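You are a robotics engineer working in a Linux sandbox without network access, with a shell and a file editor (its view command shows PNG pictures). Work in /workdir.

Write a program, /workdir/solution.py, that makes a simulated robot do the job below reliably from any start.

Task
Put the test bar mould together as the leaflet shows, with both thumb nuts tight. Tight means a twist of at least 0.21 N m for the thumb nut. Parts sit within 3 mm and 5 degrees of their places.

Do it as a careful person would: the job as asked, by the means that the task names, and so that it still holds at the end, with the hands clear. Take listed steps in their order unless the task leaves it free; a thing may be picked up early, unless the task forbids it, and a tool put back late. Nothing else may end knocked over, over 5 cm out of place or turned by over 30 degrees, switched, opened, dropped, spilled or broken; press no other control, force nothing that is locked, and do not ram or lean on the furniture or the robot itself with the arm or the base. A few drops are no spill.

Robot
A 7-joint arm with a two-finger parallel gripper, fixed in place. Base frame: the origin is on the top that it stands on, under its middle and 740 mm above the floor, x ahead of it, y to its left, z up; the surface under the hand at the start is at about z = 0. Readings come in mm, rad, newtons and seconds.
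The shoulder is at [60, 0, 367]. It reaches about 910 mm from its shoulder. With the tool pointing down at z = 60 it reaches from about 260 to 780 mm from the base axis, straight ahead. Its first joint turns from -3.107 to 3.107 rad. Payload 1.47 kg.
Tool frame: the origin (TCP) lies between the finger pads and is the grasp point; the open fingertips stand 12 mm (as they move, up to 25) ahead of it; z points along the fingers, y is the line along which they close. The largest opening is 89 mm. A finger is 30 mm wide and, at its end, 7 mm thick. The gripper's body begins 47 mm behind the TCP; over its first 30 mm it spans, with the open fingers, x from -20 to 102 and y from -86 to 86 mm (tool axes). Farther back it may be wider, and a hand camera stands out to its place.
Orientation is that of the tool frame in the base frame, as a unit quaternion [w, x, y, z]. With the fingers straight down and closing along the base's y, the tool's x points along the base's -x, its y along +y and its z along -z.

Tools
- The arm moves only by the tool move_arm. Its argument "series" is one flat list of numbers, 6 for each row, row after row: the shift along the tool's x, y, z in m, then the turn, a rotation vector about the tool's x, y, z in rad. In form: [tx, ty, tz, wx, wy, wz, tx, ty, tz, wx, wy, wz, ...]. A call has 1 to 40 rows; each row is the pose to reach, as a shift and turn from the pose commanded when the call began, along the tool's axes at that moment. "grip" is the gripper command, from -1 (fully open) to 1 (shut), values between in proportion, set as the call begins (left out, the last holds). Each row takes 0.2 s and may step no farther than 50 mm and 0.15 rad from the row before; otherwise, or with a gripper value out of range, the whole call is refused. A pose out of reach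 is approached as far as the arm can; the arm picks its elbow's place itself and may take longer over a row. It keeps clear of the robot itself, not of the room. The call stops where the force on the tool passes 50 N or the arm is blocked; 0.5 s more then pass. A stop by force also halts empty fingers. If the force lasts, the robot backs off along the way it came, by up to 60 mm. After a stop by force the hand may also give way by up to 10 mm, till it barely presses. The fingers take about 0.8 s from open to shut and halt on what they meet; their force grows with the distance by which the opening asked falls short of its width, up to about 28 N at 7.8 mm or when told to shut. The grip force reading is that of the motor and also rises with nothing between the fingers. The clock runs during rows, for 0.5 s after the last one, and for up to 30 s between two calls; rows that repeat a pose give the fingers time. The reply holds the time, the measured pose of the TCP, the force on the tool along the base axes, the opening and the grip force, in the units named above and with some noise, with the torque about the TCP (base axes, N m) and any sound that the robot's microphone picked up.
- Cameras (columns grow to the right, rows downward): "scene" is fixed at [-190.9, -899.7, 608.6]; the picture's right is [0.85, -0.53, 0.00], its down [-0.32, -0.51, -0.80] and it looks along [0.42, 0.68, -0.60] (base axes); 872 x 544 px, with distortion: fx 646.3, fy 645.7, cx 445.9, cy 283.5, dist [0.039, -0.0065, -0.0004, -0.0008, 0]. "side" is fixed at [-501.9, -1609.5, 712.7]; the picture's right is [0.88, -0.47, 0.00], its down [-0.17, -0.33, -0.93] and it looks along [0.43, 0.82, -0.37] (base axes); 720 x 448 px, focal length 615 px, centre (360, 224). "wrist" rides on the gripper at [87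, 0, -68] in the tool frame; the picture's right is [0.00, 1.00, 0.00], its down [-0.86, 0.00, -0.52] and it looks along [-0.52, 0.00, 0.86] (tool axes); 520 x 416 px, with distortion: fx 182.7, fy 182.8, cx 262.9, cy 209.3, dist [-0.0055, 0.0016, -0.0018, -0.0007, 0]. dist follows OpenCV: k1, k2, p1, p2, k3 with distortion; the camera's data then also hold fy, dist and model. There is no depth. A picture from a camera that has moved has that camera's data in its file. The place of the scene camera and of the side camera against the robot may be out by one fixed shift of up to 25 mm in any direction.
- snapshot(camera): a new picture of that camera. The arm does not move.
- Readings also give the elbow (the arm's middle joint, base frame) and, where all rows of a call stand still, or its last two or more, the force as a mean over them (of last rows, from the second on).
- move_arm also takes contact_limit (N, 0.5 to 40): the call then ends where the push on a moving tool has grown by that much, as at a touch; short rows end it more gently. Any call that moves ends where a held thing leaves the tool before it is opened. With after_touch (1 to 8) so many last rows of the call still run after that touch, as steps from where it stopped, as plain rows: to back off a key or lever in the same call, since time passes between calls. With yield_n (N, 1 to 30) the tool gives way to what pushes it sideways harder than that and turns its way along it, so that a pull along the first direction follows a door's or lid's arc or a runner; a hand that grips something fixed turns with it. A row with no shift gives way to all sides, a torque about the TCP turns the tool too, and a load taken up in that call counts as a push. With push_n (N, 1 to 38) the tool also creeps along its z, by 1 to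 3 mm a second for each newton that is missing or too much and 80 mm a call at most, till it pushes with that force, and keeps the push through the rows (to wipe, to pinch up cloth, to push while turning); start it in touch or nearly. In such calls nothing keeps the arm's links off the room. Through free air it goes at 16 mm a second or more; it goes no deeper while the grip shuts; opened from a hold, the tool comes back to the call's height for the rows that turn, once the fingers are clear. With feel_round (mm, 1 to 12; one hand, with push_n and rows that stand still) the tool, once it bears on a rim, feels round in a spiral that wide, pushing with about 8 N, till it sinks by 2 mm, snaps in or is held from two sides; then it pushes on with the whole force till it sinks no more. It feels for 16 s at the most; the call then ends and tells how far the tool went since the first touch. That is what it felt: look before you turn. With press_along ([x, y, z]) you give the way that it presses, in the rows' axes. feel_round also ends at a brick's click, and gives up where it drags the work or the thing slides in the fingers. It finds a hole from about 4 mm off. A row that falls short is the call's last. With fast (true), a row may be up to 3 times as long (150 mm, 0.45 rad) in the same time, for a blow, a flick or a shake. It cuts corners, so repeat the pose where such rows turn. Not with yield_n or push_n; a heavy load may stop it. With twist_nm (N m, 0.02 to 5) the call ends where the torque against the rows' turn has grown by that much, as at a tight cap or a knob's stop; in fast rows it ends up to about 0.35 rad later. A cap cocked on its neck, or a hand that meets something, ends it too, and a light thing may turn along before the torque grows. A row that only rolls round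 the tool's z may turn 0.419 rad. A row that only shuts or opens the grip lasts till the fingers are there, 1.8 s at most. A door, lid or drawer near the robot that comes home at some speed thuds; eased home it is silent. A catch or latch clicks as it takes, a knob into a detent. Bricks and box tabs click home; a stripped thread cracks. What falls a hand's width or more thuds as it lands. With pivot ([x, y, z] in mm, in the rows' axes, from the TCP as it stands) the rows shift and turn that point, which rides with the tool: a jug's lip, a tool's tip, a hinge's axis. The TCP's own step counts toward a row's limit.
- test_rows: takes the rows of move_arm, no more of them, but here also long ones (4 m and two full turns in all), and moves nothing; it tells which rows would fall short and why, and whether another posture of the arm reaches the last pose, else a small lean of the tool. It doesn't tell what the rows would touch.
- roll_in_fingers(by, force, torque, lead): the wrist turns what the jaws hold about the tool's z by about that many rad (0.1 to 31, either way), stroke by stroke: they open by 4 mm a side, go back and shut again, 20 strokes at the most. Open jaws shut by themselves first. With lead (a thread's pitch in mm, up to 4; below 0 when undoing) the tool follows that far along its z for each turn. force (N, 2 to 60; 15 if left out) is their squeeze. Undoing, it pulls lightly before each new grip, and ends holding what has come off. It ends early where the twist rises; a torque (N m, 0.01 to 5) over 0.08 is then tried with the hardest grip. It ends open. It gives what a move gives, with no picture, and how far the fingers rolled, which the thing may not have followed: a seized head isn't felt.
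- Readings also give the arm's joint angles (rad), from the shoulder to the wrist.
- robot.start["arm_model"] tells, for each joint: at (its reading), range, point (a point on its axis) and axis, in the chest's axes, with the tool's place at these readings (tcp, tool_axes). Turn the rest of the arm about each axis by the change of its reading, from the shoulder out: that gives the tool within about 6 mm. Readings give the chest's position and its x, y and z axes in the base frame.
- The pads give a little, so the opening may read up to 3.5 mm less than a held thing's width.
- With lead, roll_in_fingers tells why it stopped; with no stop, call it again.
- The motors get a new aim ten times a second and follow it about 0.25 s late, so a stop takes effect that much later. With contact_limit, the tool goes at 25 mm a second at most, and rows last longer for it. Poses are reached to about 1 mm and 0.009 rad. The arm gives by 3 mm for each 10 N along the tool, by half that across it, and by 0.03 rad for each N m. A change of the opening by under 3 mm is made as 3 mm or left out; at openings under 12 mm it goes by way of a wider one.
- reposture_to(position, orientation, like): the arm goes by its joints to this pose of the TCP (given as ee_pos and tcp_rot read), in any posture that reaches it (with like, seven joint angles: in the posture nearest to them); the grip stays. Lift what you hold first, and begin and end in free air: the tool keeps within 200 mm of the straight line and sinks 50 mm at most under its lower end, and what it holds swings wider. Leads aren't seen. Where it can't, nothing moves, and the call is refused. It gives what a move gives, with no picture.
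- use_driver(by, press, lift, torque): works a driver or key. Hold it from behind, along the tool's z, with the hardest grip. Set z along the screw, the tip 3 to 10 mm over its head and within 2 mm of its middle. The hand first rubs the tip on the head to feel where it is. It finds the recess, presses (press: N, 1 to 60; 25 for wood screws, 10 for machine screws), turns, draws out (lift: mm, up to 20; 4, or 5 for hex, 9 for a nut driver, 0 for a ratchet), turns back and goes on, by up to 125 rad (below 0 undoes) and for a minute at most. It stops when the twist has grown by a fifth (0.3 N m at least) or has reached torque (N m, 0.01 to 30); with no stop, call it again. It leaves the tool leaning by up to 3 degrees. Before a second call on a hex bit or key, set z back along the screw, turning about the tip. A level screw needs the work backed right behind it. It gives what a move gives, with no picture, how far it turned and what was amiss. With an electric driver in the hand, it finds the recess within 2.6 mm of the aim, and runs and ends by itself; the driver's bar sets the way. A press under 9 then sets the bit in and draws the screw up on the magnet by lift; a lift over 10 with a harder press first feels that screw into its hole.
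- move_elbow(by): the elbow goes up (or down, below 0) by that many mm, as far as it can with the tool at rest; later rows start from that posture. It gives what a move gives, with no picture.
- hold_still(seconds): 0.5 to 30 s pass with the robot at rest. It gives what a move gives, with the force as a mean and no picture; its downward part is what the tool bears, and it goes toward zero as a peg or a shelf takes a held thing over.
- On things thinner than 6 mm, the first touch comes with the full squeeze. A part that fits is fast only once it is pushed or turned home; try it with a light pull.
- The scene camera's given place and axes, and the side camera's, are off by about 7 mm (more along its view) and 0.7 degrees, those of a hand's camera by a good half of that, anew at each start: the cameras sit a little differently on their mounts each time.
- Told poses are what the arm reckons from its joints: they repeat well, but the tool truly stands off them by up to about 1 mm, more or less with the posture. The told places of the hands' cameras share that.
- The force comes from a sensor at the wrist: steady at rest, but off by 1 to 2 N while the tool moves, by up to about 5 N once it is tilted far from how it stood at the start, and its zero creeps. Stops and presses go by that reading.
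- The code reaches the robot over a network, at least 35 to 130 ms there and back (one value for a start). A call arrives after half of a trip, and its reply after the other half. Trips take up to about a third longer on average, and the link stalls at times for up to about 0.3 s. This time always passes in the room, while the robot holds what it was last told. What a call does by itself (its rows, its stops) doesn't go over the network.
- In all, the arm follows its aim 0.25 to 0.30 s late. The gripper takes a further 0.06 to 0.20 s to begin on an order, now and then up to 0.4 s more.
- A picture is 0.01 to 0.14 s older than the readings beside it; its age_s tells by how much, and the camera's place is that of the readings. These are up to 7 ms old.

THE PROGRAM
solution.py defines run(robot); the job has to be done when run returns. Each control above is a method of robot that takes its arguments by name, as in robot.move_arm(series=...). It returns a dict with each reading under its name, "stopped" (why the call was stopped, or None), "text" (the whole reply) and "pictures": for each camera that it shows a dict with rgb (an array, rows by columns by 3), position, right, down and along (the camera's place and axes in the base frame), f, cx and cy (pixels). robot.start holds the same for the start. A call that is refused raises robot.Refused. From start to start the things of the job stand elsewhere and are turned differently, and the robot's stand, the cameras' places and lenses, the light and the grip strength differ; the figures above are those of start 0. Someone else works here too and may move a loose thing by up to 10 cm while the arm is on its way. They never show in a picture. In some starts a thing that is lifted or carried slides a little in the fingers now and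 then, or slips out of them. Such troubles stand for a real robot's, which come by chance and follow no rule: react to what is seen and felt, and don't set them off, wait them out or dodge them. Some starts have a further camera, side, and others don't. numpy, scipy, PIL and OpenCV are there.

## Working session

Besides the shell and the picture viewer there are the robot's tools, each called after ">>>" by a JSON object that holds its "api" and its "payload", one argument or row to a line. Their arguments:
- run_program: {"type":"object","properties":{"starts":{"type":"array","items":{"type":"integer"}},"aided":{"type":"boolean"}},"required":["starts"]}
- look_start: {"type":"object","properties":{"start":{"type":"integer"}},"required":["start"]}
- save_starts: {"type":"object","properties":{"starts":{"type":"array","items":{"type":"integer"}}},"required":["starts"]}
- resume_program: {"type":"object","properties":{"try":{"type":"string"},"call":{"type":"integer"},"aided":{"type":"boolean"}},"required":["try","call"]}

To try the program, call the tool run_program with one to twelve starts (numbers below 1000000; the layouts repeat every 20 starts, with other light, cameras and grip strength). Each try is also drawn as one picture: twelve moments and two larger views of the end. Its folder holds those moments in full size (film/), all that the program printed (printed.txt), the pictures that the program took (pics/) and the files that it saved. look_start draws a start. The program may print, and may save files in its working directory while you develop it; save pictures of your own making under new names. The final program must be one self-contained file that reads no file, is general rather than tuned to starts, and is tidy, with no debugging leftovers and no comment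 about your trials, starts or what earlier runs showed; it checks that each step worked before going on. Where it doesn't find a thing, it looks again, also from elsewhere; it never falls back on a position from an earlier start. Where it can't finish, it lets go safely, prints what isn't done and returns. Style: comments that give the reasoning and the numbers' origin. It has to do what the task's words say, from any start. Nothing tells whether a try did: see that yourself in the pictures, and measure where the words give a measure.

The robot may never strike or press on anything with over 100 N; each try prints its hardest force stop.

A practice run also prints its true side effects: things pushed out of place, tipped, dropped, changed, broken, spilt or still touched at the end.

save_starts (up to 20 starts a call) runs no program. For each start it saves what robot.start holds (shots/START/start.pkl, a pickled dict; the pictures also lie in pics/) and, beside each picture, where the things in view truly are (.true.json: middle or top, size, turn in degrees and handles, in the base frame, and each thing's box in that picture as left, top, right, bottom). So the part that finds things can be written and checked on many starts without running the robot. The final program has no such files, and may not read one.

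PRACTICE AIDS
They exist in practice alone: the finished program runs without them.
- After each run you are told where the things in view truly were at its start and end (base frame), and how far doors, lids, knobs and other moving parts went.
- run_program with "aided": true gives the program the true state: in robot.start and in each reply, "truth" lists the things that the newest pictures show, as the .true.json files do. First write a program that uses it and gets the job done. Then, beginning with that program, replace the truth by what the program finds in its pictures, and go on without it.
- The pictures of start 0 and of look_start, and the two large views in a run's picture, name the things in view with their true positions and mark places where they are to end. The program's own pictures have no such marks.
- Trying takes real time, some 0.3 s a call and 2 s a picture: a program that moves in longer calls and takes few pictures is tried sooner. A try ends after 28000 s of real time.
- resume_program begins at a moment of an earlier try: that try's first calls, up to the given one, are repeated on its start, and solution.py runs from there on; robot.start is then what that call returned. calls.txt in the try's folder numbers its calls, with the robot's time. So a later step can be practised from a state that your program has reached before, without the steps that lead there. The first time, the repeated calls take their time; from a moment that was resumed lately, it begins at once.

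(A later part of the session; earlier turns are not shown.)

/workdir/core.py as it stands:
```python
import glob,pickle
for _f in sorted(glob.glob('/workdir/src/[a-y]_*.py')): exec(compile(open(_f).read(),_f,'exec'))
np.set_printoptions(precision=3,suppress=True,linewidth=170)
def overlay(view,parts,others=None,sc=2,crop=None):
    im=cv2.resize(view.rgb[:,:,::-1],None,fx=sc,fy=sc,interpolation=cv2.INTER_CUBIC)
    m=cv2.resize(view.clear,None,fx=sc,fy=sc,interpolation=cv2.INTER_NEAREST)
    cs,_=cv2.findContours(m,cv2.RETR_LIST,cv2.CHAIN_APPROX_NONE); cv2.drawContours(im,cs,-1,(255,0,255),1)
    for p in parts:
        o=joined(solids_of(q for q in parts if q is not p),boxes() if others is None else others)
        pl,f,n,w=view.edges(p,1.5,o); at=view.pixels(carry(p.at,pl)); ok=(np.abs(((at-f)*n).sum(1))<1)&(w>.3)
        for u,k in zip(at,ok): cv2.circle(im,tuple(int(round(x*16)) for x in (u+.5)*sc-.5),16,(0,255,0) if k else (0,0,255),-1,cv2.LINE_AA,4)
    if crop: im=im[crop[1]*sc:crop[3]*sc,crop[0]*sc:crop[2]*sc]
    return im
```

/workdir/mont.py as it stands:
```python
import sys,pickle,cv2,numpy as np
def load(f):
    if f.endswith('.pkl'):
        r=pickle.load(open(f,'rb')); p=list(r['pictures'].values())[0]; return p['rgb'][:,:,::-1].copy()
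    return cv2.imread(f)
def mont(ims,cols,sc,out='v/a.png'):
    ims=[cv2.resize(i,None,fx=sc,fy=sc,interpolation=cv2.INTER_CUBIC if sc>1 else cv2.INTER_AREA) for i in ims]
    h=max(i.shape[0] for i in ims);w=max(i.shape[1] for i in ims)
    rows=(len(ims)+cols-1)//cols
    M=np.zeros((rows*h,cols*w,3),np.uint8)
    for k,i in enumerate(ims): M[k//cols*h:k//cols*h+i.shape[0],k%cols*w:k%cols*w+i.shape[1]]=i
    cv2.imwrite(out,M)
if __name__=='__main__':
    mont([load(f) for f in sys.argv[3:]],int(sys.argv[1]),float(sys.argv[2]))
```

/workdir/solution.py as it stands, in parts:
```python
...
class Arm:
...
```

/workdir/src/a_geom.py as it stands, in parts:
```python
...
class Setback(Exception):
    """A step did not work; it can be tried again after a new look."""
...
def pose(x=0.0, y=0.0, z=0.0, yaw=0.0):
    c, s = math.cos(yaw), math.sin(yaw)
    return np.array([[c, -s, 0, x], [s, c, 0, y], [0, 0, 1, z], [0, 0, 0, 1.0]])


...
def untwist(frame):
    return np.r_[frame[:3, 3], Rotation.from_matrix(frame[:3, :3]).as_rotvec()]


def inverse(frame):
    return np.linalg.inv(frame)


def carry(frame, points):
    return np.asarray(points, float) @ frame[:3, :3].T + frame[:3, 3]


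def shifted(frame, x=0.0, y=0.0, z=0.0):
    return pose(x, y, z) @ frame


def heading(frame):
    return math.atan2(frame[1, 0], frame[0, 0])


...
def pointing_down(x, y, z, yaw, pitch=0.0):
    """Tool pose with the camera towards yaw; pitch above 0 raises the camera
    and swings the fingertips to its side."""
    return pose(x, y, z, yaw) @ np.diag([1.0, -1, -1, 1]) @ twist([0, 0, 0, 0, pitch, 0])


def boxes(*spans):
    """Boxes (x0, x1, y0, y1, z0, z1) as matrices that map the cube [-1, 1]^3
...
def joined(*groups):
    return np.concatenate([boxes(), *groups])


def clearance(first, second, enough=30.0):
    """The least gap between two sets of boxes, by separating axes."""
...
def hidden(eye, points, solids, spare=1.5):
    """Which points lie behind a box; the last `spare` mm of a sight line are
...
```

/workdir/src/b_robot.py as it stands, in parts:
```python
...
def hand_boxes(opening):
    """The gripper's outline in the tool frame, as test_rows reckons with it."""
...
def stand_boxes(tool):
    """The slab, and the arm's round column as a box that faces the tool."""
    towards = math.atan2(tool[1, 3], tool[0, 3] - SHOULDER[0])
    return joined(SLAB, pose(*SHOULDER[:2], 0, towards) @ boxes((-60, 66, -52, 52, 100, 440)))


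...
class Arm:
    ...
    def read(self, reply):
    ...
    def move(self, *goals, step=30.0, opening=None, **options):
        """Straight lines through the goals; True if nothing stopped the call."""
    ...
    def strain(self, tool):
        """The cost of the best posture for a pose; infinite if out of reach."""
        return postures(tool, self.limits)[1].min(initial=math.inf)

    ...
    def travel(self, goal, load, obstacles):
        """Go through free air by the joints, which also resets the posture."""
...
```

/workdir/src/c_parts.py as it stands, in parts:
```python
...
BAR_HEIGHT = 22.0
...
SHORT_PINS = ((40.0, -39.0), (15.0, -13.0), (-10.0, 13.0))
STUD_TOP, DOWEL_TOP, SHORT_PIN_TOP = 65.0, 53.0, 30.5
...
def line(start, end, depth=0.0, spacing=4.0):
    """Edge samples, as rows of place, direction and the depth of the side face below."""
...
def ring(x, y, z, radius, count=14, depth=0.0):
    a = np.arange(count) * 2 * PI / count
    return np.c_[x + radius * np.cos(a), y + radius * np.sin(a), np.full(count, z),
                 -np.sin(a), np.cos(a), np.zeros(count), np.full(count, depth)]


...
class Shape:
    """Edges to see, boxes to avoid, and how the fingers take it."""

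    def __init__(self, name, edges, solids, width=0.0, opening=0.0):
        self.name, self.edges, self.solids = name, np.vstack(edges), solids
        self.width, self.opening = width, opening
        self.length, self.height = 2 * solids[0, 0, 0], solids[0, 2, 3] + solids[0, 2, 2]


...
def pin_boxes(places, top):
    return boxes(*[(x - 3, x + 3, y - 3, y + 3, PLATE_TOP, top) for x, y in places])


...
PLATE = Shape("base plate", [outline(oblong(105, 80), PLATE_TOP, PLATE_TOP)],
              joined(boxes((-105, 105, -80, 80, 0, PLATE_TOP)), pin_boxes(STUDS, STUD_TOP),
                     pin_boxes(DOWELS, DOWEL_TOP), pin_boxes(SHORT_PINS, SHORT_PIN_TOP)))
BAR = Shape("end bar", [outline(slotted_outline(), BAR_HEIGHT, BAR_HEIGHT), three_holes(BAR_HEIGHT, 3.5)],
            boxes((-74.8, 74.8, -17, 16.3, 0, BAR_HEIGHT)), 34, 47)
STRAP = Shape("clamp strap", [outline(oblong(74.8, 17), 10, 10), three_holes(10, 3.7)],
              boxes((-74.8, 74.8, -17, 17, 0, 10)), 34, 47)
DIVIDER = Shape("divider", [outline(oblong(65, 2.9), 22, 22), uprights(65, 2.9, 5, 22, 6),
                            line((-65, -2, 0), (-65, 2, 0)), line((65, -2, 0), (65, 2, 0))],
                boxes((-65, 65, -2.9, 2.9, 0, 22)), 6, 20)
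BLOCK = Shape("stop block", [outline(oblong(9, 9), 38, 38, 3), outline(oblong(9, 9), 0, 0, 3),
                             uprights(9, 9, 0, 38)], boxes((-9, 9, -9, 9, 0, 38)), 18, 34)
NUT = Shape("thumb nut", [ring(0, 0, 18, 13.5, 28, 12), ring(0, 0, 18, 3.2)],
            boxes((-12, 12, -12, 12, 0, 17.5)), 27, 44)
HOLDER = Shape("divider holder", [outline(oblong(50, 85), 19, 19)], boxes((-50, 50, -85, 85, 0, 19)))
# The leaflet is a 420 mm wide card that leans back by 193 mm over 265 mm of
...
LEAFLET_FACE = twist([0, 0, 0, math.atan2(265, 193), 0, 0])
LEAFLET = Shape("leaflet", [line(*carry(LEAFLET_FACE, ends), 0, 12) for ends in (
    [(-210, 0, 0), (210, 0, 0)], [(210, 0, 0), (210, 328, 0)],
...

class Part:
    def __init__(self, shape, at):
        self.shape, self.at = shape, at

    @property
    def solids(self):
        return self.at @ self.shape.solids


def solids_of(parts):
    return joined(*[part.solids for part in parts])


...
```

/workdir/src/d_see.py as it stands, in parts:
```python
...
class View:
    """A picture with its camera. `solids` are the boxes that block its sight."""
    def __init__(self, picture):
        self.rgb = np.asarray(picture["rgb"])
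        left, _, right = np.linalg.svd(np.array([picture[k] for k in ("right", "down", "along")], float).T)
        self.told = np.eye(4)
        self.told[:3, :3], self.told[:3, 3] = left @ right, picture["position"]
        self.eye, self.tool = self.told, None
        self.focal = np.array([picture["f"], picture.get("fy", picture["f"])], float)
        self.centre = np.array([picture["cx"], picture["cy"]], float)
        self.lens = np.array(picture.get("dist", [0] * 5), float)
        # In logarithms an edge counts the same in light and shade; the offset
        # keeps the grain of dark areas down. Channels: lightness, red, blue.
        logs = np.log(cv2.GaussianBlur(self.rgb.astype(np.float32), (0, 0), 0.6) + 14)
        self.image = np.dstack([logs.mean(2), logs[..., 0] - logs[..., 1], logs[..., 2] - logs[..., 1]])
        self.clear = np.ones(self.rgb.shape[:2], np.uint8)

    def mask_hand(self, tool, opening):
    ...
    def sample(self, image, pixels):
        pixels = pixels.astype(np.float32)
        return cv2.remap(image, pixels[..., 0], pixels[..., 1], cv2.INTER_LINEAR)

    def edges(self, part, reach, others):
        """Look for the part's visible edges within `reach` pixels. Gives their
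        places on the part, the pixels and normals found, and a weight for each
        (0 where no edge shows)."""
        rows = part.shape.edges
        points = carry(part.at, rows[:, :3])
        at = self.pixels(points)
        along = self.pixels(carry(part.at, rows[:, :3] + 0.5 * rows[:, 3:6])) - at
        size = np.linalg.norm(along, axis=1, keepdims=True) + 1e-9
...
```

View /workdir/v/a.png

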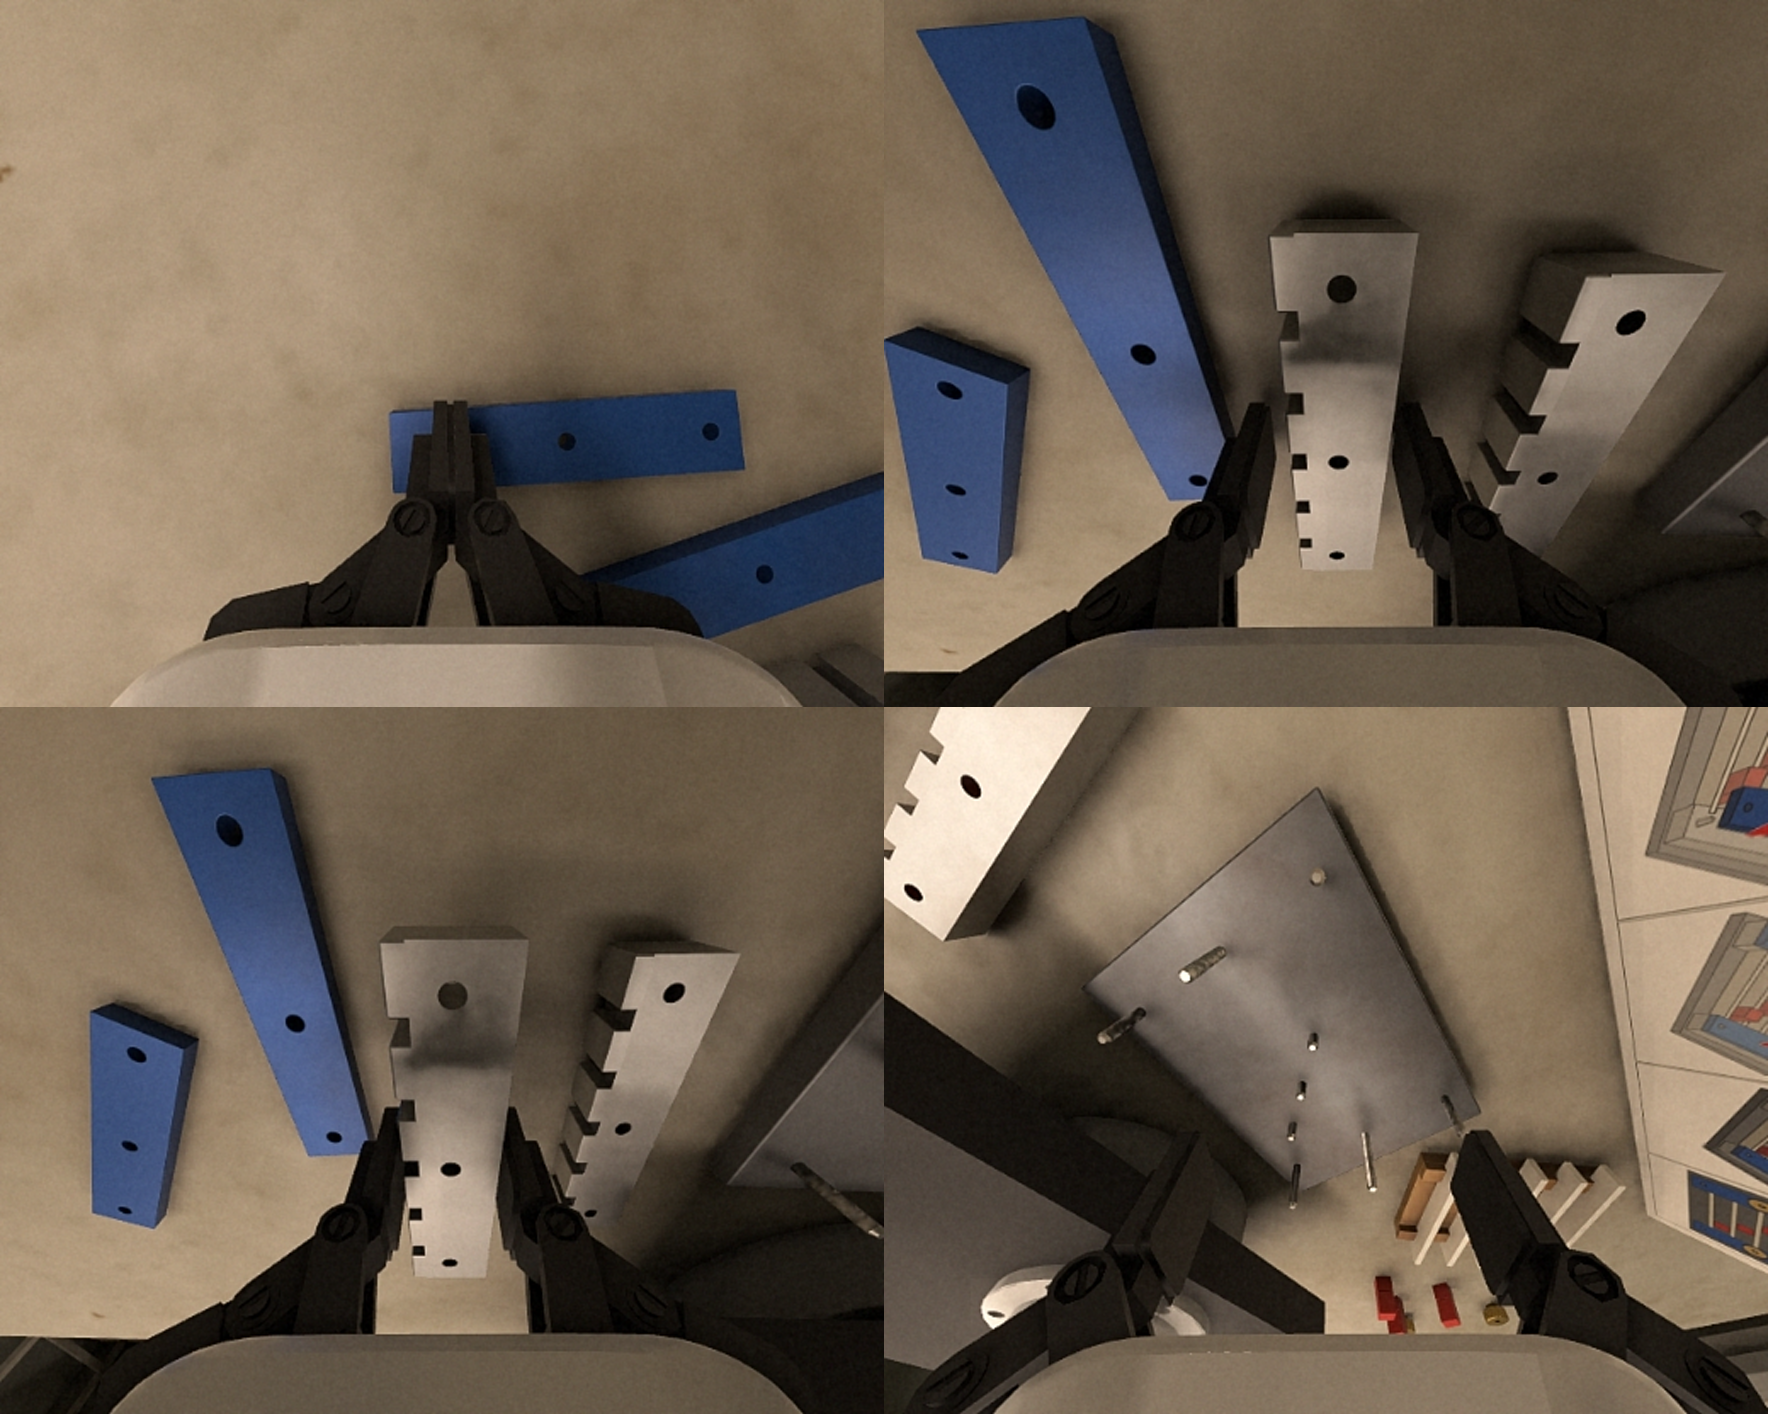

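```bash
cd /workdir; python3 - <<'E'
import re
s=open('src/c_parts.py').read()
s=s.replace('''    """Edges to see, boxes to avoid, and how the fingers take it."""

    def __init__(self, name, edges, solids, width=0.0, opening=0.0):
        self.name, self.edges, self.solids = name, np.vstack(edges), solids
        self.width, self.opening = width, opening
''','''    """Edges to see (the first group is searched for), boxes to avoid, the turn
    after which it looks the same, and how the fingers take it."""

    def __init__(self, name, edges, solids, period, width=0.0, opening=0.0):
        self.name, self.edges, self.solids, self.period = name, np.vstack(edges), solids, period
        self.sketch = edges[0][::1 + len(edges[0]) // 80]
        self.width, self.opening = width, opening
''')
s=s.replace("pin_boxes(SHORT_PINS, SHORT_PIN_TOP)))","pin_boxes(SHORT_PINS, SHORT_PIN_TOP)), PI)")
s=s.replace("0, BAR_HEIGHT)), 34, 47)","0, BAR_HEIGHT)), 2 * PI, 34, 47)")
s=s.replace("0, 10)), 34, 47)","0, 10)), PI, 34, 47)")
s=s.replace("0, 22)), 6, 20)","0, 22)), PI, 6, 20)")
s=s.replace("0, 38)), 18, 34)","0, 38)), PI / 2, 18, 34)")
s=s.replace("0, 17.5)), 27, 44)","0, 17.5)), PI / 12, 27, 44)")
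s=s.replace("85, 0, 19)))","85, 0, 19)), PI)")
i=s.index('LEAFLET = Shape'); j=s.index('class Part')
s=s[:i]+'''LEAFLET_CORNERS = carry(LEAFLET_FACE, [(-210, 0, 0), (210, 0, 0), (210, 328, 0), (-210, 328, 0)])
LEAFLET = Shape("leaflet", [np.vstack([line(a, b, 0, 20 if a[2] == b[2] else 40) for a, b in
                                       zip(LEAFLET_CORNERS, np.roll(LEAFLET_CORNERS, 1, 0))])],
                joined(LEAFLET_FACE @ boxes((-210, 210, 0, 328, -6, 0)), boxes((-150, 150, 110, 200, 0, 140))),
                2 * PI)


'''+s[j:]
open('src/c_parts.py','w').write(s)
s=open('src/d_see.py').read()
s=s.replace('''        self.clear = np.ones(self.rgb.shape[:2], np.uint8)
''','''        dx, dy = (cv2.Sobel(self.image, -1, *order, scale=1 / 8) for order in ((1, 0), (0, 1)))
        self.tensor = np.dstack([(dx * dx).sum(2), (dx * dy).sum(2), (dy * dy).sum(2)])
        self.clear = np.ones(self.rgb.shape[:2], np.uint8)
''')
s=s.replace('''    def edges(self, part, reach, others):''','''    def edge_maps(self, grid, others):
        """For a level grid of points: which of them the view sees, and how clearly
        (0 to 1) an edge runs through each in each of the 12 directions."""
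        pixels = self.pixels(grid)
        seen = self.sample(self.clear, pixels) & ~hidden(self.eye[:3, 3], grid.reshape(-1, 3),
                                                         others).reshape(grid.shape[:2])
        xx, xy, yy = self.sample(self.tensor, pixels).transpose(2, 0, 1)
        per_y, per_x = np.gradient(pixels.astype(np.float32), axis=(0, 1))
        maps = []
        for direction in np.arange(12) * PI / 12:
            u, v = (math.cos(direction) * per_x + math.sin(direction) * per_y).transpose(2, 0, 1)
            along = np.abs(u * u * xx + 2 * u * v * xy + v * v * yy) / (u * u + v * v + 1e-9)
            strength = np.maximum(0, np.sqrt(np.abs(xx + yy - along)) - 1.5 * np.sqrt(along) - 0.008)
            maps.append(cv2.dilate(strength / (strength + 0.03), np.ones((2, 2))))
        return seen, np.array(maps) * seen

    def edges(self, part, reach, others):''')
s+='''

def seek(shape, views, centre, radius, others, cell=2.0, rest=0.0, most=8):
    """The likeliest poses of a shape that rests at a given height, within a
    square round `centre`: its sketch is slid and turned over the edge maps."""
    sketch = shape.sketch
    margin = math.ceil(np.hypot(*sketch[:, :2].T).max() / cell) + 1
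    size = 2 * round(radius / cell) + 1
    ticks = (np.arange(size + 2 * margin) - size // 2 - margin) * cell
    heights, level = np.unique(sketch[:, 2].round(1), return_inverse=True)
    maps = []
    for z in heights:
        grid = np.stack(np.meshgrid(centre[0] + ticks, centre[1] + ticks, z + rest), -1)[:, :, 0]
        seen, strength = (sum(group) for group in zip(*[view.edge_maps(grid, others) for view in views]))
        # What no view sees counts as a faint edge. The 13th map is for sloping edges.
        merged = ((strength + 0.05) / (seen + 0.2)).astype(np.float32)
        maps.append([*merged, merged.max(0)])
    best, best_yaw = np.zeros((2, size, size), np.float32)
    for yaw in np.linspace(0, shape.period, math.ceil(shape.period * margin / 1.6), endpoint=False):
        corners = np.round(carry(pose(yaw=yaw), sketch[:, :3])[:, :2] / cell).astype(int) + margin
        turns = np.round((np.arctan2(sketch[:, 4], sketch[:, 3]) + yaw) * 12 / PI).astype(int) % 12
        score = np.zeros_like(best)
        for (x, y), k, turn in zip(corners, level, np.where(sketch[:, 5], 12, turns)):
            score += maps[k][turn][y:y + size, x:x + size]
        best_yaw[score > best] = yaw
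        best = np.maximum(best, score)
    rows, columns = np.nonzero(best == cv2.dilate(best, np.ones((7, 7))))
    order = np.argsort(-best[rows, columns])[:most]
    return [(pose(centre[0] + ticks[x + margin], centre[1] + ticks[y + margin], rest, best_yaw[y, x]),
             best[y, x] / len(sketch)) for y, x in zip(rows[order], columns[order])]
'''
open('src/d_see.py','w').write(s)
E
cat > t2.py <<'E'
from core import *
import mont,time
NOM=np.eye(4); NOM[:3,:3]=np.array([[0,1,0],[-0.8563,0,-0.5165],[-0.5165,0,0.8563]]).T; NOM[:3,3]=[86.6,0,-68]
P,_,F=pickle.load(open('t1.pkl','rb'))
V=[]
for f in F:
    if '003_' not in f: continue
    v=View(pickle.load(open(f,'rb'))['pictures']['wrist']); v.mask_hand(v.told@inverse(NOM),89); V.append(v); print(f,v.tool[:3,3])
for sh,c,r,cell,rest in [(PLATE,(300,0),450,3,0),(LEAFLET,(240,50),400,5,0),(BAR,(240,350),250,2,0),(STRAP,(240,350),250,2,0),(DIVIDER,(240,-250),250,2,12),(BLOCK,(240,-250),250,2,0),(NUT,(240,-250),250,2,0),(HOLDER,(240,-250),250,2,0)]:
    t=time.time(); C=seek(sh,V,c,r,SLAB,cell,rest)
    print(sh.name,len(sh.sketch),round(time.time()-t,1),[(a[:2,3].round().tolist(),round(math.degrees(heading(a))),round(float(s),2)) for a,s in C])
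mont.mont([v.rgb[:,:,::-1] for v in V],4,0.9)
E
python3 t2.py
```

```text
runs/003_start7/v0.pkl [239.136  50.798 150.568]
runs/003_start7/v1.pkl [238.688  50.261 100.231]
runs/003_start7/v2.pkl [259.421  50.837  99.782]
runs/003_start7/v3.pkl [259.382  50.478 100.702]
runs/003_start7/v4.pkl [259.315  50.996 200.029]
runs/003_start7/v5.pkl [199.852 229.211 100.063]
runs/003_start7/v6.pkl [199.625 229.782  49.798]
runs/003_start7/v7.pkl [234.185 371.554  49.649]
base plate 62 0.8 [([240.0, 51.0], 89, 0.62), ([267.0, -201.0], 51, 0.45), ([240.0, 84.0], 91, 0.42), ([255.0, -216.0], 51, 0.42), ([240.0, 30.0], 89, 0.41), ([498.0, -21.0], 91, 0.4), ([288.0, -222.0], 51, 0.4), ([525.0, 0.0], 0, 0.39)]
leaflet 58 2.4 [([-135.0, 445.0], -90, 0.4), ([420.0, -90.0], -93, 0.38), ([-135.0, 360.0], -90, 0.37), ([-140.0, 360.0], -90, 0.37), ([-135.0, 380.0], -90, 0.37), ([-140.0, 380.0], -90, 0.37), ([390.0, -195.0], 57, 0.37), ([640.0, 235.0], -159, 0.36)]
end bar 55 0.5 [([198.0, 230.0], 5, 0.66), ([202.0, 308.0], 5, 0.64), ([226.0, 310.0], 2, 0.51), ([172.0, 228.0], 5, 0.5), ([172.0, 428.0], -7, 0.5), ([224.0, 234.0], 5, 0.49), ([174.0, 308.0], 2, 0.46), ([240.0, 360.0], 7, 0.44)]
clamp strap 45 0.4 [([164.0, 442.0], 173, 0.79), ([234.0, 372.0], 7, 0.74), ([226.0, 406.0], 7, 0.47), ([204.0, 404.0], 7, 0.46), ([170.0, 402.0], 5, 0.45), ([234.0, 388.0], 173, 0.44), ([240.0, 340.0], 7, 0.43), ([304.0, 382.0], 7, 0.4)]
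divider 68 0.4 [([246.0, -134.0], 51, 0.73), ([270.0, -156.0], 51, 0.7), ([294.0, -176.0], 51, 0.7), ([342.0, -216.0], 51, 0.7), ([318.0, -196.0], 51, 0.7), ([410.0, -126.0], 89, 0.61), ([410.0, -118.0], 89, 0.61), ([134.0, -272.0], 56, 0.59)]
stop block 24 0.2 [([132.0, -260.0], 64, 0.8), ([120.0, -312.0], 77, 0.78), ([186.0, -314.0], 77, 0.77), ([360.0, -152.0], 64, 0.64), ([124.0, -336.0], 13, 0.63), ([142.0, -244.0], 64, 0.63), ([192.0, -298.0], 77, 0.61), ([206.0, -268.0], 77, 0.6)]
thumb nut 28 0.2 [([172.0, -348.0], 8, 0.65), ([106.0, -368.0], 0, 0.61), ([212.0, -158.0], 0, 0.53), ([98.0, -348.0], 8, 0.49), ([232.0, -176.0], 0, 0.48), ([114.0, -292.0], 0, 0.47), ([276.0, -82.0], 8, 0.45), ([122.0, -344.0], 0, 0.45)]
divider holder 67 0.5 [([304.0, -204.0], 140, 0.48), ([272.0, -178.0], 142, 0.48), ([296.0, -156.0], 45, 0.44), ([292.0, -196.0], 140, 0.43), ([318.0, -172.0], 49, 0.42), ([320.0, -214.0], 142, 0.42), ([262.0, -194.0], 140, 0.41), ([308.0, -186.0], 51, 0.39)]
```

```bash
cd /workdir; df -h . | tail -1; ls runs/005_start7/pics; cat runs/005_start7/pics/*wrist.json | head -c 700; python3 - <<'E'
import pickle,cv2,glob,numpy as np
r=pickle.load(open('runs/005_start7/b1.pkl','rb')); print(r['text'],r['taken'])
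for f in sorted(glob.glob('runs/005_start7/pics/*wrist.png')): print(f,np.abs(cv2.imread(f)[:,:,::-1].astype(int)-r['pictures']['wrist']['rgb']).max())
E
```

```text
/dev/vda        252G  1.6G   80G   2% /
000_scene.json
000_scene.png
000_side.json
000_side.png
000_wrist.json
000_wrist.png
148_wrist.json
148_wrist.png
155_wrist.json
155_wrist.png
158_wrist.json
158_wrist.png
163_wrist.json
163_wrist.png
{"position": [312.8, -278.3, 376.7], "right": [0.0025, 1.0, -0.0], "down": [0.8554, -0.0021, 0.518], "along": [0.518, -0.0013, -0.8554], "f": 182.7, "cx": 262.9, "cy": 209.3, "fy": 182.8, "dist": [-0.0055, 0.0016, -0.0018, -0.0007, 0], "model": "radial", "age_s": 0.021}{"position": [121.1, 475.3, 144.0], "right": [0.9849, -0.173, -0.0015], "down": [-0.1728, -0.9833, -0.0568], "along": [0.0083, 0.0563, -0.9984], "f": 182.7, "cx": 262.9, "cy": 209.3, "fy": 182.8, "dist": [-0.0055, 0.0016, -0.0018, -0.0007, 0], "model": "radial", "age_s": 0.025}{"position": [120.5, 520.5, 221.8], "right": [0.9849, -0.1732, -0.0016], "down": [-0.173, -0.9833, -0.0564], "along": [0.0082, 0.0558, -0.9984], "f": 18taken 
runs/005_start7/pics/000_wrist.png 203
runs/005_start7/pics/148_wrist.png 210
runs/005_start7/pics/155_wrist.png 210
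runs/005_start7/pics/158_wrist.png 206
runs/005_start7/pics/163_wrist.png 0
```

```bash
cd /workdir; cat > src/e_scene.py <<'E'

# ----------------------------------------------------------------- the scene

TABLE = boxes((-1500, 1500, -1500, 1500, -50, 0))


class Scene:
    """What is known to be where, and the looking that tells it."""

    def __init__(self, robot, arm):
        self.robot, self.arm = robot, arm
        self.told_mount, self.mount = None, np.eye(4)
        self.plate = self.leaflet = self.holder = None
        self.loose, self.placed = [], []

    def solids(self, *without):
        parts = [self.plate, self.leaflet, self.holder, *self.loose, *self.placed]
        return solids_of(part for part in parts if part and part not in without)

    def obstacles(self, *without):
        # Until the leaflet is found, it may stand anywhere.
        return joined(TABLE if self.leaflet else shifted(TABLE, z=275), self.solids(*without))

    def look(self):
        view = View(self.robot.snapshot(camera="wrist")["pictures"]["wrist"])
        if self.told_mount is None:
            self.told_mount = inverse(self.arm.tool) @ view.told
        view.eye = view.told @ self.mount
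        view.mask_hand(view.told @ inverse(self.told_mount), self.arm.opening)
        return view

    def look_at(self, target, away, earlier=()):
        """A picture of a point from about `away` mm, if possible with the camera
        on another side than in the earlier views."""
        options = []
        for yaw, pitch in itertools.product(np.arange(12) * PI / 6, (0.3, 0, -0.3, -0.6)):
            tool = pointing_down(0, 0, 0, yaw, pitch)
            # The fingers hide the picture's lower part, so aim above its middle.
            tool[:3, 3] = target - carry(tool @ self.told_mount, [0, -0.3 * away, away])
            if clearance(tool @ hand_boxes(self.arm.opening), joined(self.obstacles(), stand_boxes(tool))) < 25:
                continue
            blind = hidden(carry(tool, self.told_mount[:3, 3]), target + ring(0, 0, 0, 0.3 * away)[:, :3],
                           joined(stand_boxes(tool), self.solids()), 70).mean()
            alike = sum(math.cos(yaw - heading(view.tool)) for view in earlier)
            options.append((self.arm.strain(tool) + 6 * blind + 0.7 * alike + 2 * pitch ** 2, len(options), tool))
        for cost, _, tool in sorted(options)[:6]:
            try:
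                self.arm.travel(tool, boxes(), self.obstacles())
                return self.look()
            except Setback:
                continue
        raise Setback("no place to look at %s from" % np.round(target))

    def look_round(self):
        """Three pictures from high above the hand's place, a third of a turn apart."""
        x, y = self.arm.aim[:2, 3]
        yaw = heading(self.arm.aim)
        self.arm.move(pointing_down(x, y, 350, yaw), opening=FULL_OPENING)
        views = [self.look()]
        for turn in (2 * PI / 3, -2 * PI / 3):
            self.arm.travel(pointing_down(x, y, 350, yaw + turn), boxes(), self.obstacles())
            views.append(self.look())
        return views
E
cat > dev_survey.py <<'E'

def _log(scene):
    old=scene.look
    def look():
        v=old(); print('LOOK',round(scene.arm.opening,1),untwist(inverse(scene.arm.tool)@v.tool).round(4).tolist(),scene.arm.tool[:3,3].tolist(),scene.arm.joints.tolist()); return v
    scene.look=look

def run(robot):
    arm=Arm(robot); sc=Scene(robot,arm); _log(sc)
    V=sc.look_round()
    C=seek(PLATE,V,arm.aim[:2,3],500,SLAB,3)
    print('plate',[(a[:2,3].round().tolist(),round(math.degrees(heading(a))),round(float(s),2)) for a,s in C[:3]])
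    sc.plate=Part(PLATE,C[0][0])
    if C[0][1]<0.55: return
    W=[]
    for k in range(2): W.append(sc.look_at(sc.plate.at[:3,3],400,W))
    for s in (-1,1):
        U=[]
        for k in range(2): U.append(sc.look_at(carry(sc.plate.at,[s*320,0,0]),380,U))
E
cat > build.sh <<'E'
#!/bin/bash
# usage: build.sh [extra dev files]
cat src/[a-y]_*.py "$@" > solution.py; python3 -m py_compile solution.py && wc -l solution.py
E
chmod +x build.sh; ./build.sh dev_survey.py
```

```text
738 solution.py
```

>>> {"api": "run_program", "payload": {
  "starts": [0,5,19],
  "aided": true
}}

```text
start 0: the program ran to its end; ended at 32 s after 18 calls; force stops 0; side effects: none; picture: runs/007_start0/film.png
truly, at the start (base frame, mm): slotted end bar middle [190.0, -66.0, 11.0], turned -88.0 degrees; clamp strap middle [366.0, 59.0, 5.0], turned -90.0 degrees; slotted end bar middle [243.0, -5.0, 11.0], turned -89.0 degrees; clamp strap middle [321.0, 147.0, 5.0], turned -98.0 degrees; divider strip middle [261.0, -468.0, 23.0], turned -82.0 degrees; divider strip middle [293.0, -463.0, 23.0], turned -82.0 degrees; divider strip middle [325.0, -459.0, 23.0], turned -82.0 degrees; divider strip middle [356.0, -454.0, 23.0], turned -82.0 degrees; divider strip middle [388.0, -450.0, 23.0], turned -82.0 degrees; stop block middle [199.0, -500.0, 19.0], turned -119.0 degrees; stop block middle [139.0, -530.0, 19.0], turned -117.0 degrees; stop block middle [241.0, -569.0, 19.0], turned -57.0 degrees; thumb nut middle [195.0, -652.0, 9.0], turned -110.0 degrees; thumb nut middle [356.0, -587.0, 9.0], turned -82.0 degrees; mould base plate middle [240.0, -250.0, 33.0], turned -90.0 degrees; divider holder middle [325.0, -459.0, 10.0], turned -82.0 degrees
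truly, at the end (base frame, mm): slotted end bar middle [190.0, -66.0, 11.0], turned -88.0 degrees; clamp strap middle [366.0, 59.0, 5.0], turned -90.0 degrees; slotted end bar middle [243.0, -5.0, 11.0], turned -89.0 degrees; clamp strap middle [321.0, 147.0, 5.0], turned -98.0 degrees; divider strip middle [261.0, -468.0, 23.0], turned -82.0 degrees; divider strip middle [293.0, -463.0, 23.0], turned -82.0 degrees; divider strip middle [325.0, -459.0, 23.0], turned -82.0 degrees; divider strip middle [356.0, -454.0, 23.0], turned -82.0 degrees; divider strip middle [388.0, -450.0, 23.0], turned -82.0 degrees; stop block middle [199.0, -500.0, 19.0], turned -119.0 degrees; stop block middle [139.0, -530.0, 19.0], turned -117.0 degrees; stop block middle [241.0, -569.0, 19.0], turned -57.0 degrees; thumb nut middle [195.0, -652.0, 9.0], turned -110.0 degrees; thumb nut middle [356.0, -587.0, 9.0], turned -82.0 degrees; mould base plate middle [240.0, -250.0, 33.0], turned -90.0 degrees
LOOK 88.9 [-0.0, -0.0, 0.0, 0.0, -0.0, -0.0] [96.0, -365.1, 349.5] [-1.553, -0.363, 0.073, 2.335, 0.026, 1.168, 1.653]
LOOK 88.9 [0.7297, 1.4988, 0.7403, 0.0003, -0.0004, -0.0012] [96.3, -365.5, 350.0] [-1.428, -0.361, -0.038, 2.334, -0.016, 1.168, -0.405]
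LOOK 88.9 [-0.5061, 0.9043, 0.8587, -0.0003, 0.0015, 0.0012] [95.5, -365.5, 349.7] [-1.372, -0.363, -0.091, 2.335, -0.035, 1.168, -2.484]
plate [([243.0, -248.0], 89, 0.62), ([285.0, 64.0], 0, 0.47), ([537.0, -428.0], 83, 0.46)]
LOOK 88.9 [0.7651, 1.4881, 0.9808, 0.0012, -0.0004, -0.0012] [251.2, -263.7, 335.7] [-1.478, -0.565, 0.459, 2.478, 0.257, 1.19, -0.131]
LOOK 88.9 [-0.3275, 0.9194, 0.6983, 0.0006, 0.0002, -0.0004] [243.6, -330.9, 326.0] [-1.148, -0.08, 0.009, 2.107, 0.126, 1.391, -2.752]
LOOK 88.9 [0.4113, 1.7651, 0.2362, 0.0022, 0.0014, -0.0025] [248.2, -575.1, 314.9] [-1.201, 0.478, -0.072, 1.435, 0.035, 1.234, -0.754]
LOOK 88.9 [-0.062, 0.2638, 0.7456, -0.001, -0.0006, -0.0016] [226.5, -561.7, 315.9] [-1.182, 0.405, -0.124, 1.543, 0.052, 1.197, 2.347]
LOOK 88.9 [-0.2784, 1.4366, 0.5137, 0.0015, 0.0009, 0.0009] [260.1, 77.6, 315.2] [0.344, -0.974, 0.019, 2.805, 0.017, 1.309, -0.173]
LOOK 88.9 [0.807, 0.7733, 0.7309, 0.002, -0.0013, -0.0012] [241.5, 60.4, 315.2] [0.304, -1.093, 0.012, 2.847, 0.014, 1.386, 2.402]

start 5: the program crashed; ended at 24 s after 14 calls; force stops 0; side effects: none; picture: runs/007_start5/film.png
truly, at the start (base frame, mm): slotted end bar middle [692.0, -320.0, 11.0], turned -180.0 degrees; clamp strap middle [758.0, -130.0, 5.0], turned 150.0 degrees; slotted end bar middle [775.0, -309.0, 11.0], turned -173.0 degrees; clamp strap middle [870.0, -105.0, 5.0], turned 162.0 degrees; divider strip middle [322.0, -263.0, 23.0], turned -164.0 degrees; divider strip middle [331.0, -294.0, 23.0], turned -164.0 degrees; divider strip middle [340.0, -325.0, 23.0], turned -164.0 degrees; divider strip middle [348.0, -355.0, 23.0], turned -164.0 degrees; divider strip middle [357.0, -386.0, 23.0], turned -164.0 degrees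; stop block middle [185.0, -157.0, 19.0], turned -176.0 degrees; stop block middle [281.0, -157.0, 19.0], turned -169.0 degrees; stop block middle [192.0, -231.0, 19.0], turned 173.0 degrees; thumb nut middle [93.0, -315.0, 9.0], turned -156.0 degrees; thumb nut middle [118.0, -237.0, 9.0], turned 158.0 degrees; divider holder middle [340.0, -325.0, 10.0], turned -164.0 degrees
truly, at the end (base frame, mm): slotted end bar middle [692.0, -320.0, 11.0], turned -180.0 degrees; clamp strap middle [758.0, -130.0, 5.0], turned 150.0 degrees; slotted end bar middle [775.0, -309.0, 11.0], turned -173.0 degrees; clamp strap middle [870.0, -105.0, 5.0], turned 162.0 degrees; divider strip middle [322.0, -263.0, 23.0], turned -164.0 degrees; divider strip middle [331.0, -294.0, 23.0], turned -164.0 degrees; divider strip middle [340.0, -325.0, 23.0], turned -164.0 degrees; divider strip middle [348.0, -355.0, 23.0], turned -164.0 degrees; divider strip middle [357.0, -386.0, 23.0], turned -164.0 degrees; stop block middle [185.0, -157.0, 19.0], turned -176.0 degrees; stop block middle [281.0, -157.0, 19.0], turned -169.0 degrees; stop block middle [192.0, -231.0, 19.0], turned 173.0 degrees; thumb nut middle [93.0, -315.0, 9.0], turned -156.0 degrees; thumb nut middle [118.0, -237.0, 9.0], turned 158.0 degrees; divider holder middle [340.0, -325.0, 10.0], turned -164.0 degrees
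LOOK 88.8 [0.0, 0.0, 0.0, -0.0, 0.0, 0.0] [132.2, -348.6, 350.0] [-1.452, -0.403, 0.075, 2.368, 0.031, 1.175, 1.747]
LOOK 88.8 [0.9075, 0.939, 0.387, -0.0054, 0.0011, -0.0005] [132.3, -349.0, 350.0] [-1.307, -0.4, -0.051, 2.367, -0.023, 1.175, -0.298]
LOOK 88.8 [-0.3263, 1.2309, -0.0323, -0.0031, -0.0017, -0.0004] [132.5, -348.9, 349.6] [-1.267, -0.401, -0.087, 2.367, -0.035, 1.175, -2.384]
plate [([543.0, -247.0], 0, 0.62), ([-240.0, -451.0], 0, 0.51), ([-240.0, -439.0], 0, 0.5)]
LOOK 88.8 [0.7846, 1.5557, 0.0668, -0.0066, -0.0012, -0.0016] [558.0, -257.4, 336.2] [-0.494, 0.3, 0.017, 1.632, -0.002, 1.21, 0.049]
LOOK 88.8 [-0.6627, 0.5472, -0.0739, -0.0017, -0.002, -0.0006] [535.7, -230.9, 336.4] [-0.545, 0.192, 0.101, 1.778, -0.019, 1.173, -2.534]
LOOK 88.8 [0.9082, 0.919, 0.3416, -0.005, -0.0005, 0.0001] [227.4, -258.8, 315.7] [-1.501, -0.62, 0.442, 2.574, 0.276, 1.15, -0.202]
LOOK 88.8 [-0.1658, 0.1715, -0.0193, -0.0003, -0.0009, -0.0015] [213.6, -239.5, 316.1] [-1.513, -0.724, 0.442, 2.632, 0.307, 1.199, 2.381]
Traceback (most recent call last):
  File "solution.py", line 738, in run
    for k in range(2): U.append(sc.look_at(carry(sc.plate.at,[s*320,0,0]),380,U))
                                ~~~~~~~~~~^^^^^^^^^^^^^^^^^^^^^^^^^^^^^^^^^^^^^^
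  File "solution.py", line 708, in look_at
    raise Setback("no place to look at %s from" % np.round(target))
<run_path>.Setback: no place to look at [ 863. -247.    0.] from

start 19: the program ran to its end; ended at 8 s after 6 calls; force stops 0; side effects: none; picture: runs/007_start19/film.png
truly, at the start (base frame, mm): slotted end bar middle [636.0, -307.0, 11.0], turned 147.0 degrees; clamp strap middle [785.0, -387.0, 5.0], turned 134.0 degrees; slotted end bar middle [777.0, -284.0, 11.0], turned 120.0 degrees; clamp strap middle [654.0, -540.0, 5.0], turned 104.0 degrees; divider strip middle [395.0, 57.0, 23.0], turned 155.0 degrees; divider strip middle [382.0, 28.0, 23.0], turned 155.0 degrees; divider strip middle [369.0, -1.0, 23.0], turned 155.0 degrees; divider strip middle [355.0, -30.0, 23.0], turned 155.0 degrees; divider strip middle [342.0, -59.0, 23.0], turned 155.0 degrees; stop block middle [429.0, 129.0, 19.0], turned 160.0 degrees; stop block middle [205.0, 46.0, 19.0], turned 147.0 degrees; stop block middle [288.0, -107.0, 19.0], turned 117.0 degrees; thumb nut middle [229.0, 163.0, 9.0], turned 136.0 degrees; thumb nut middle [293.0, 174.0, 9.0], turned 108.0 degrees; leaflet middle [329.0, -379.0, 133.0], turned 131.0 degrees; mould base plate middle [502.0, -205.0, 33.0], turned 135.0 degrees
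truly, at the end (base frame, mm): slotted end bar middle [636.0, -307.0, 11.0], turned 147.0 degrees; clamp strap middle [785.0, -387.0, 5.0], turned 134.0 degrees; slotted end bar middle [777.0, -284.0, 11.0], turned 120.0 degrees; clamp strap middle [654.0, -540.0, 5.0], turned 104.0 degrees; divider strip middle [395.0, 57.0, 23.0], turned 155.0 degrees; divider strip middle [382.0, 28.0, 23.0], turned 155.0 degrees; divider strip middle [369.0, -1.0, 23.0], turned 155.0 degrees; divider strip middle [355.0, -30.0, 23.0], turned 155.0 degrees; divider strip middle [342.0, -59.0, 23.0], turned 155.0 degrees; stop block middle [429.0, 129.0, 19.0], turned 160.0 degrees; stop block middle [205.0, 46.0, 19.0], turned 147.0 degrees; stop block middle [288.0, -107.0, 19.0], turned 117.0 degrees; thumb nut middle [229.0, 163.0, 9.0], turned 136.0 degrees; thumb nut middle [293.0, 174.0, 9.0], turned 108.0 degrees; leaflet middle [329.0, -379.0, 133.0], turned 131.0 degrees; mould base plate middle [502.0, -205.0, 33.0], turned 135.0 degrees
LOOK 88.8 [0.0, 0.0, 0.0, -0.0, -0.0, -0.0] [293.1, -289.5, 349.9] [-0.983, -0.347, 0.08, 2.321, 0.03, 1.166, 2.222]
LOOK 88.8 [-0.3045, 1.3242, -0.4635, 0.0026, -0.0038, -0.0003] [293.9, -289.7, 349.7] [-0.911, -0.342, 0.017, 2.32, 0.005, 1.166, 0.148]
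LOOK 88.8 [-0.6955, -0.0648, -0.3819, 0.0011, -0.0001, -0.0001] [294.1, -289.6, 349.4] [-0.826, -0.344, -0.061, 2.321, -0.019, 1.162, -1.92]
plate [([33.0, 4.0], 89, 0.53), ([6.0, -23.0], 0, 0.51), ([513.0, -212.0], 136, 0.46)]
```

```bash
cd /workdir; python3 mont.py 3 1.2 runs/007_start19/pics/00[1-9]_wrist.png runs/007_start5/pics/00[1-6]_wrist.png; ls runs/007_start19/pics
```

```text
000_scene.json
000_scene.png
000_side.json
000_side.png
000_wrist.json
000_wrist.png
002_wrist.json
002_wrist.png
004_wrist.json
004_wrist.png
007_wrist.json
007_wrist.png
```

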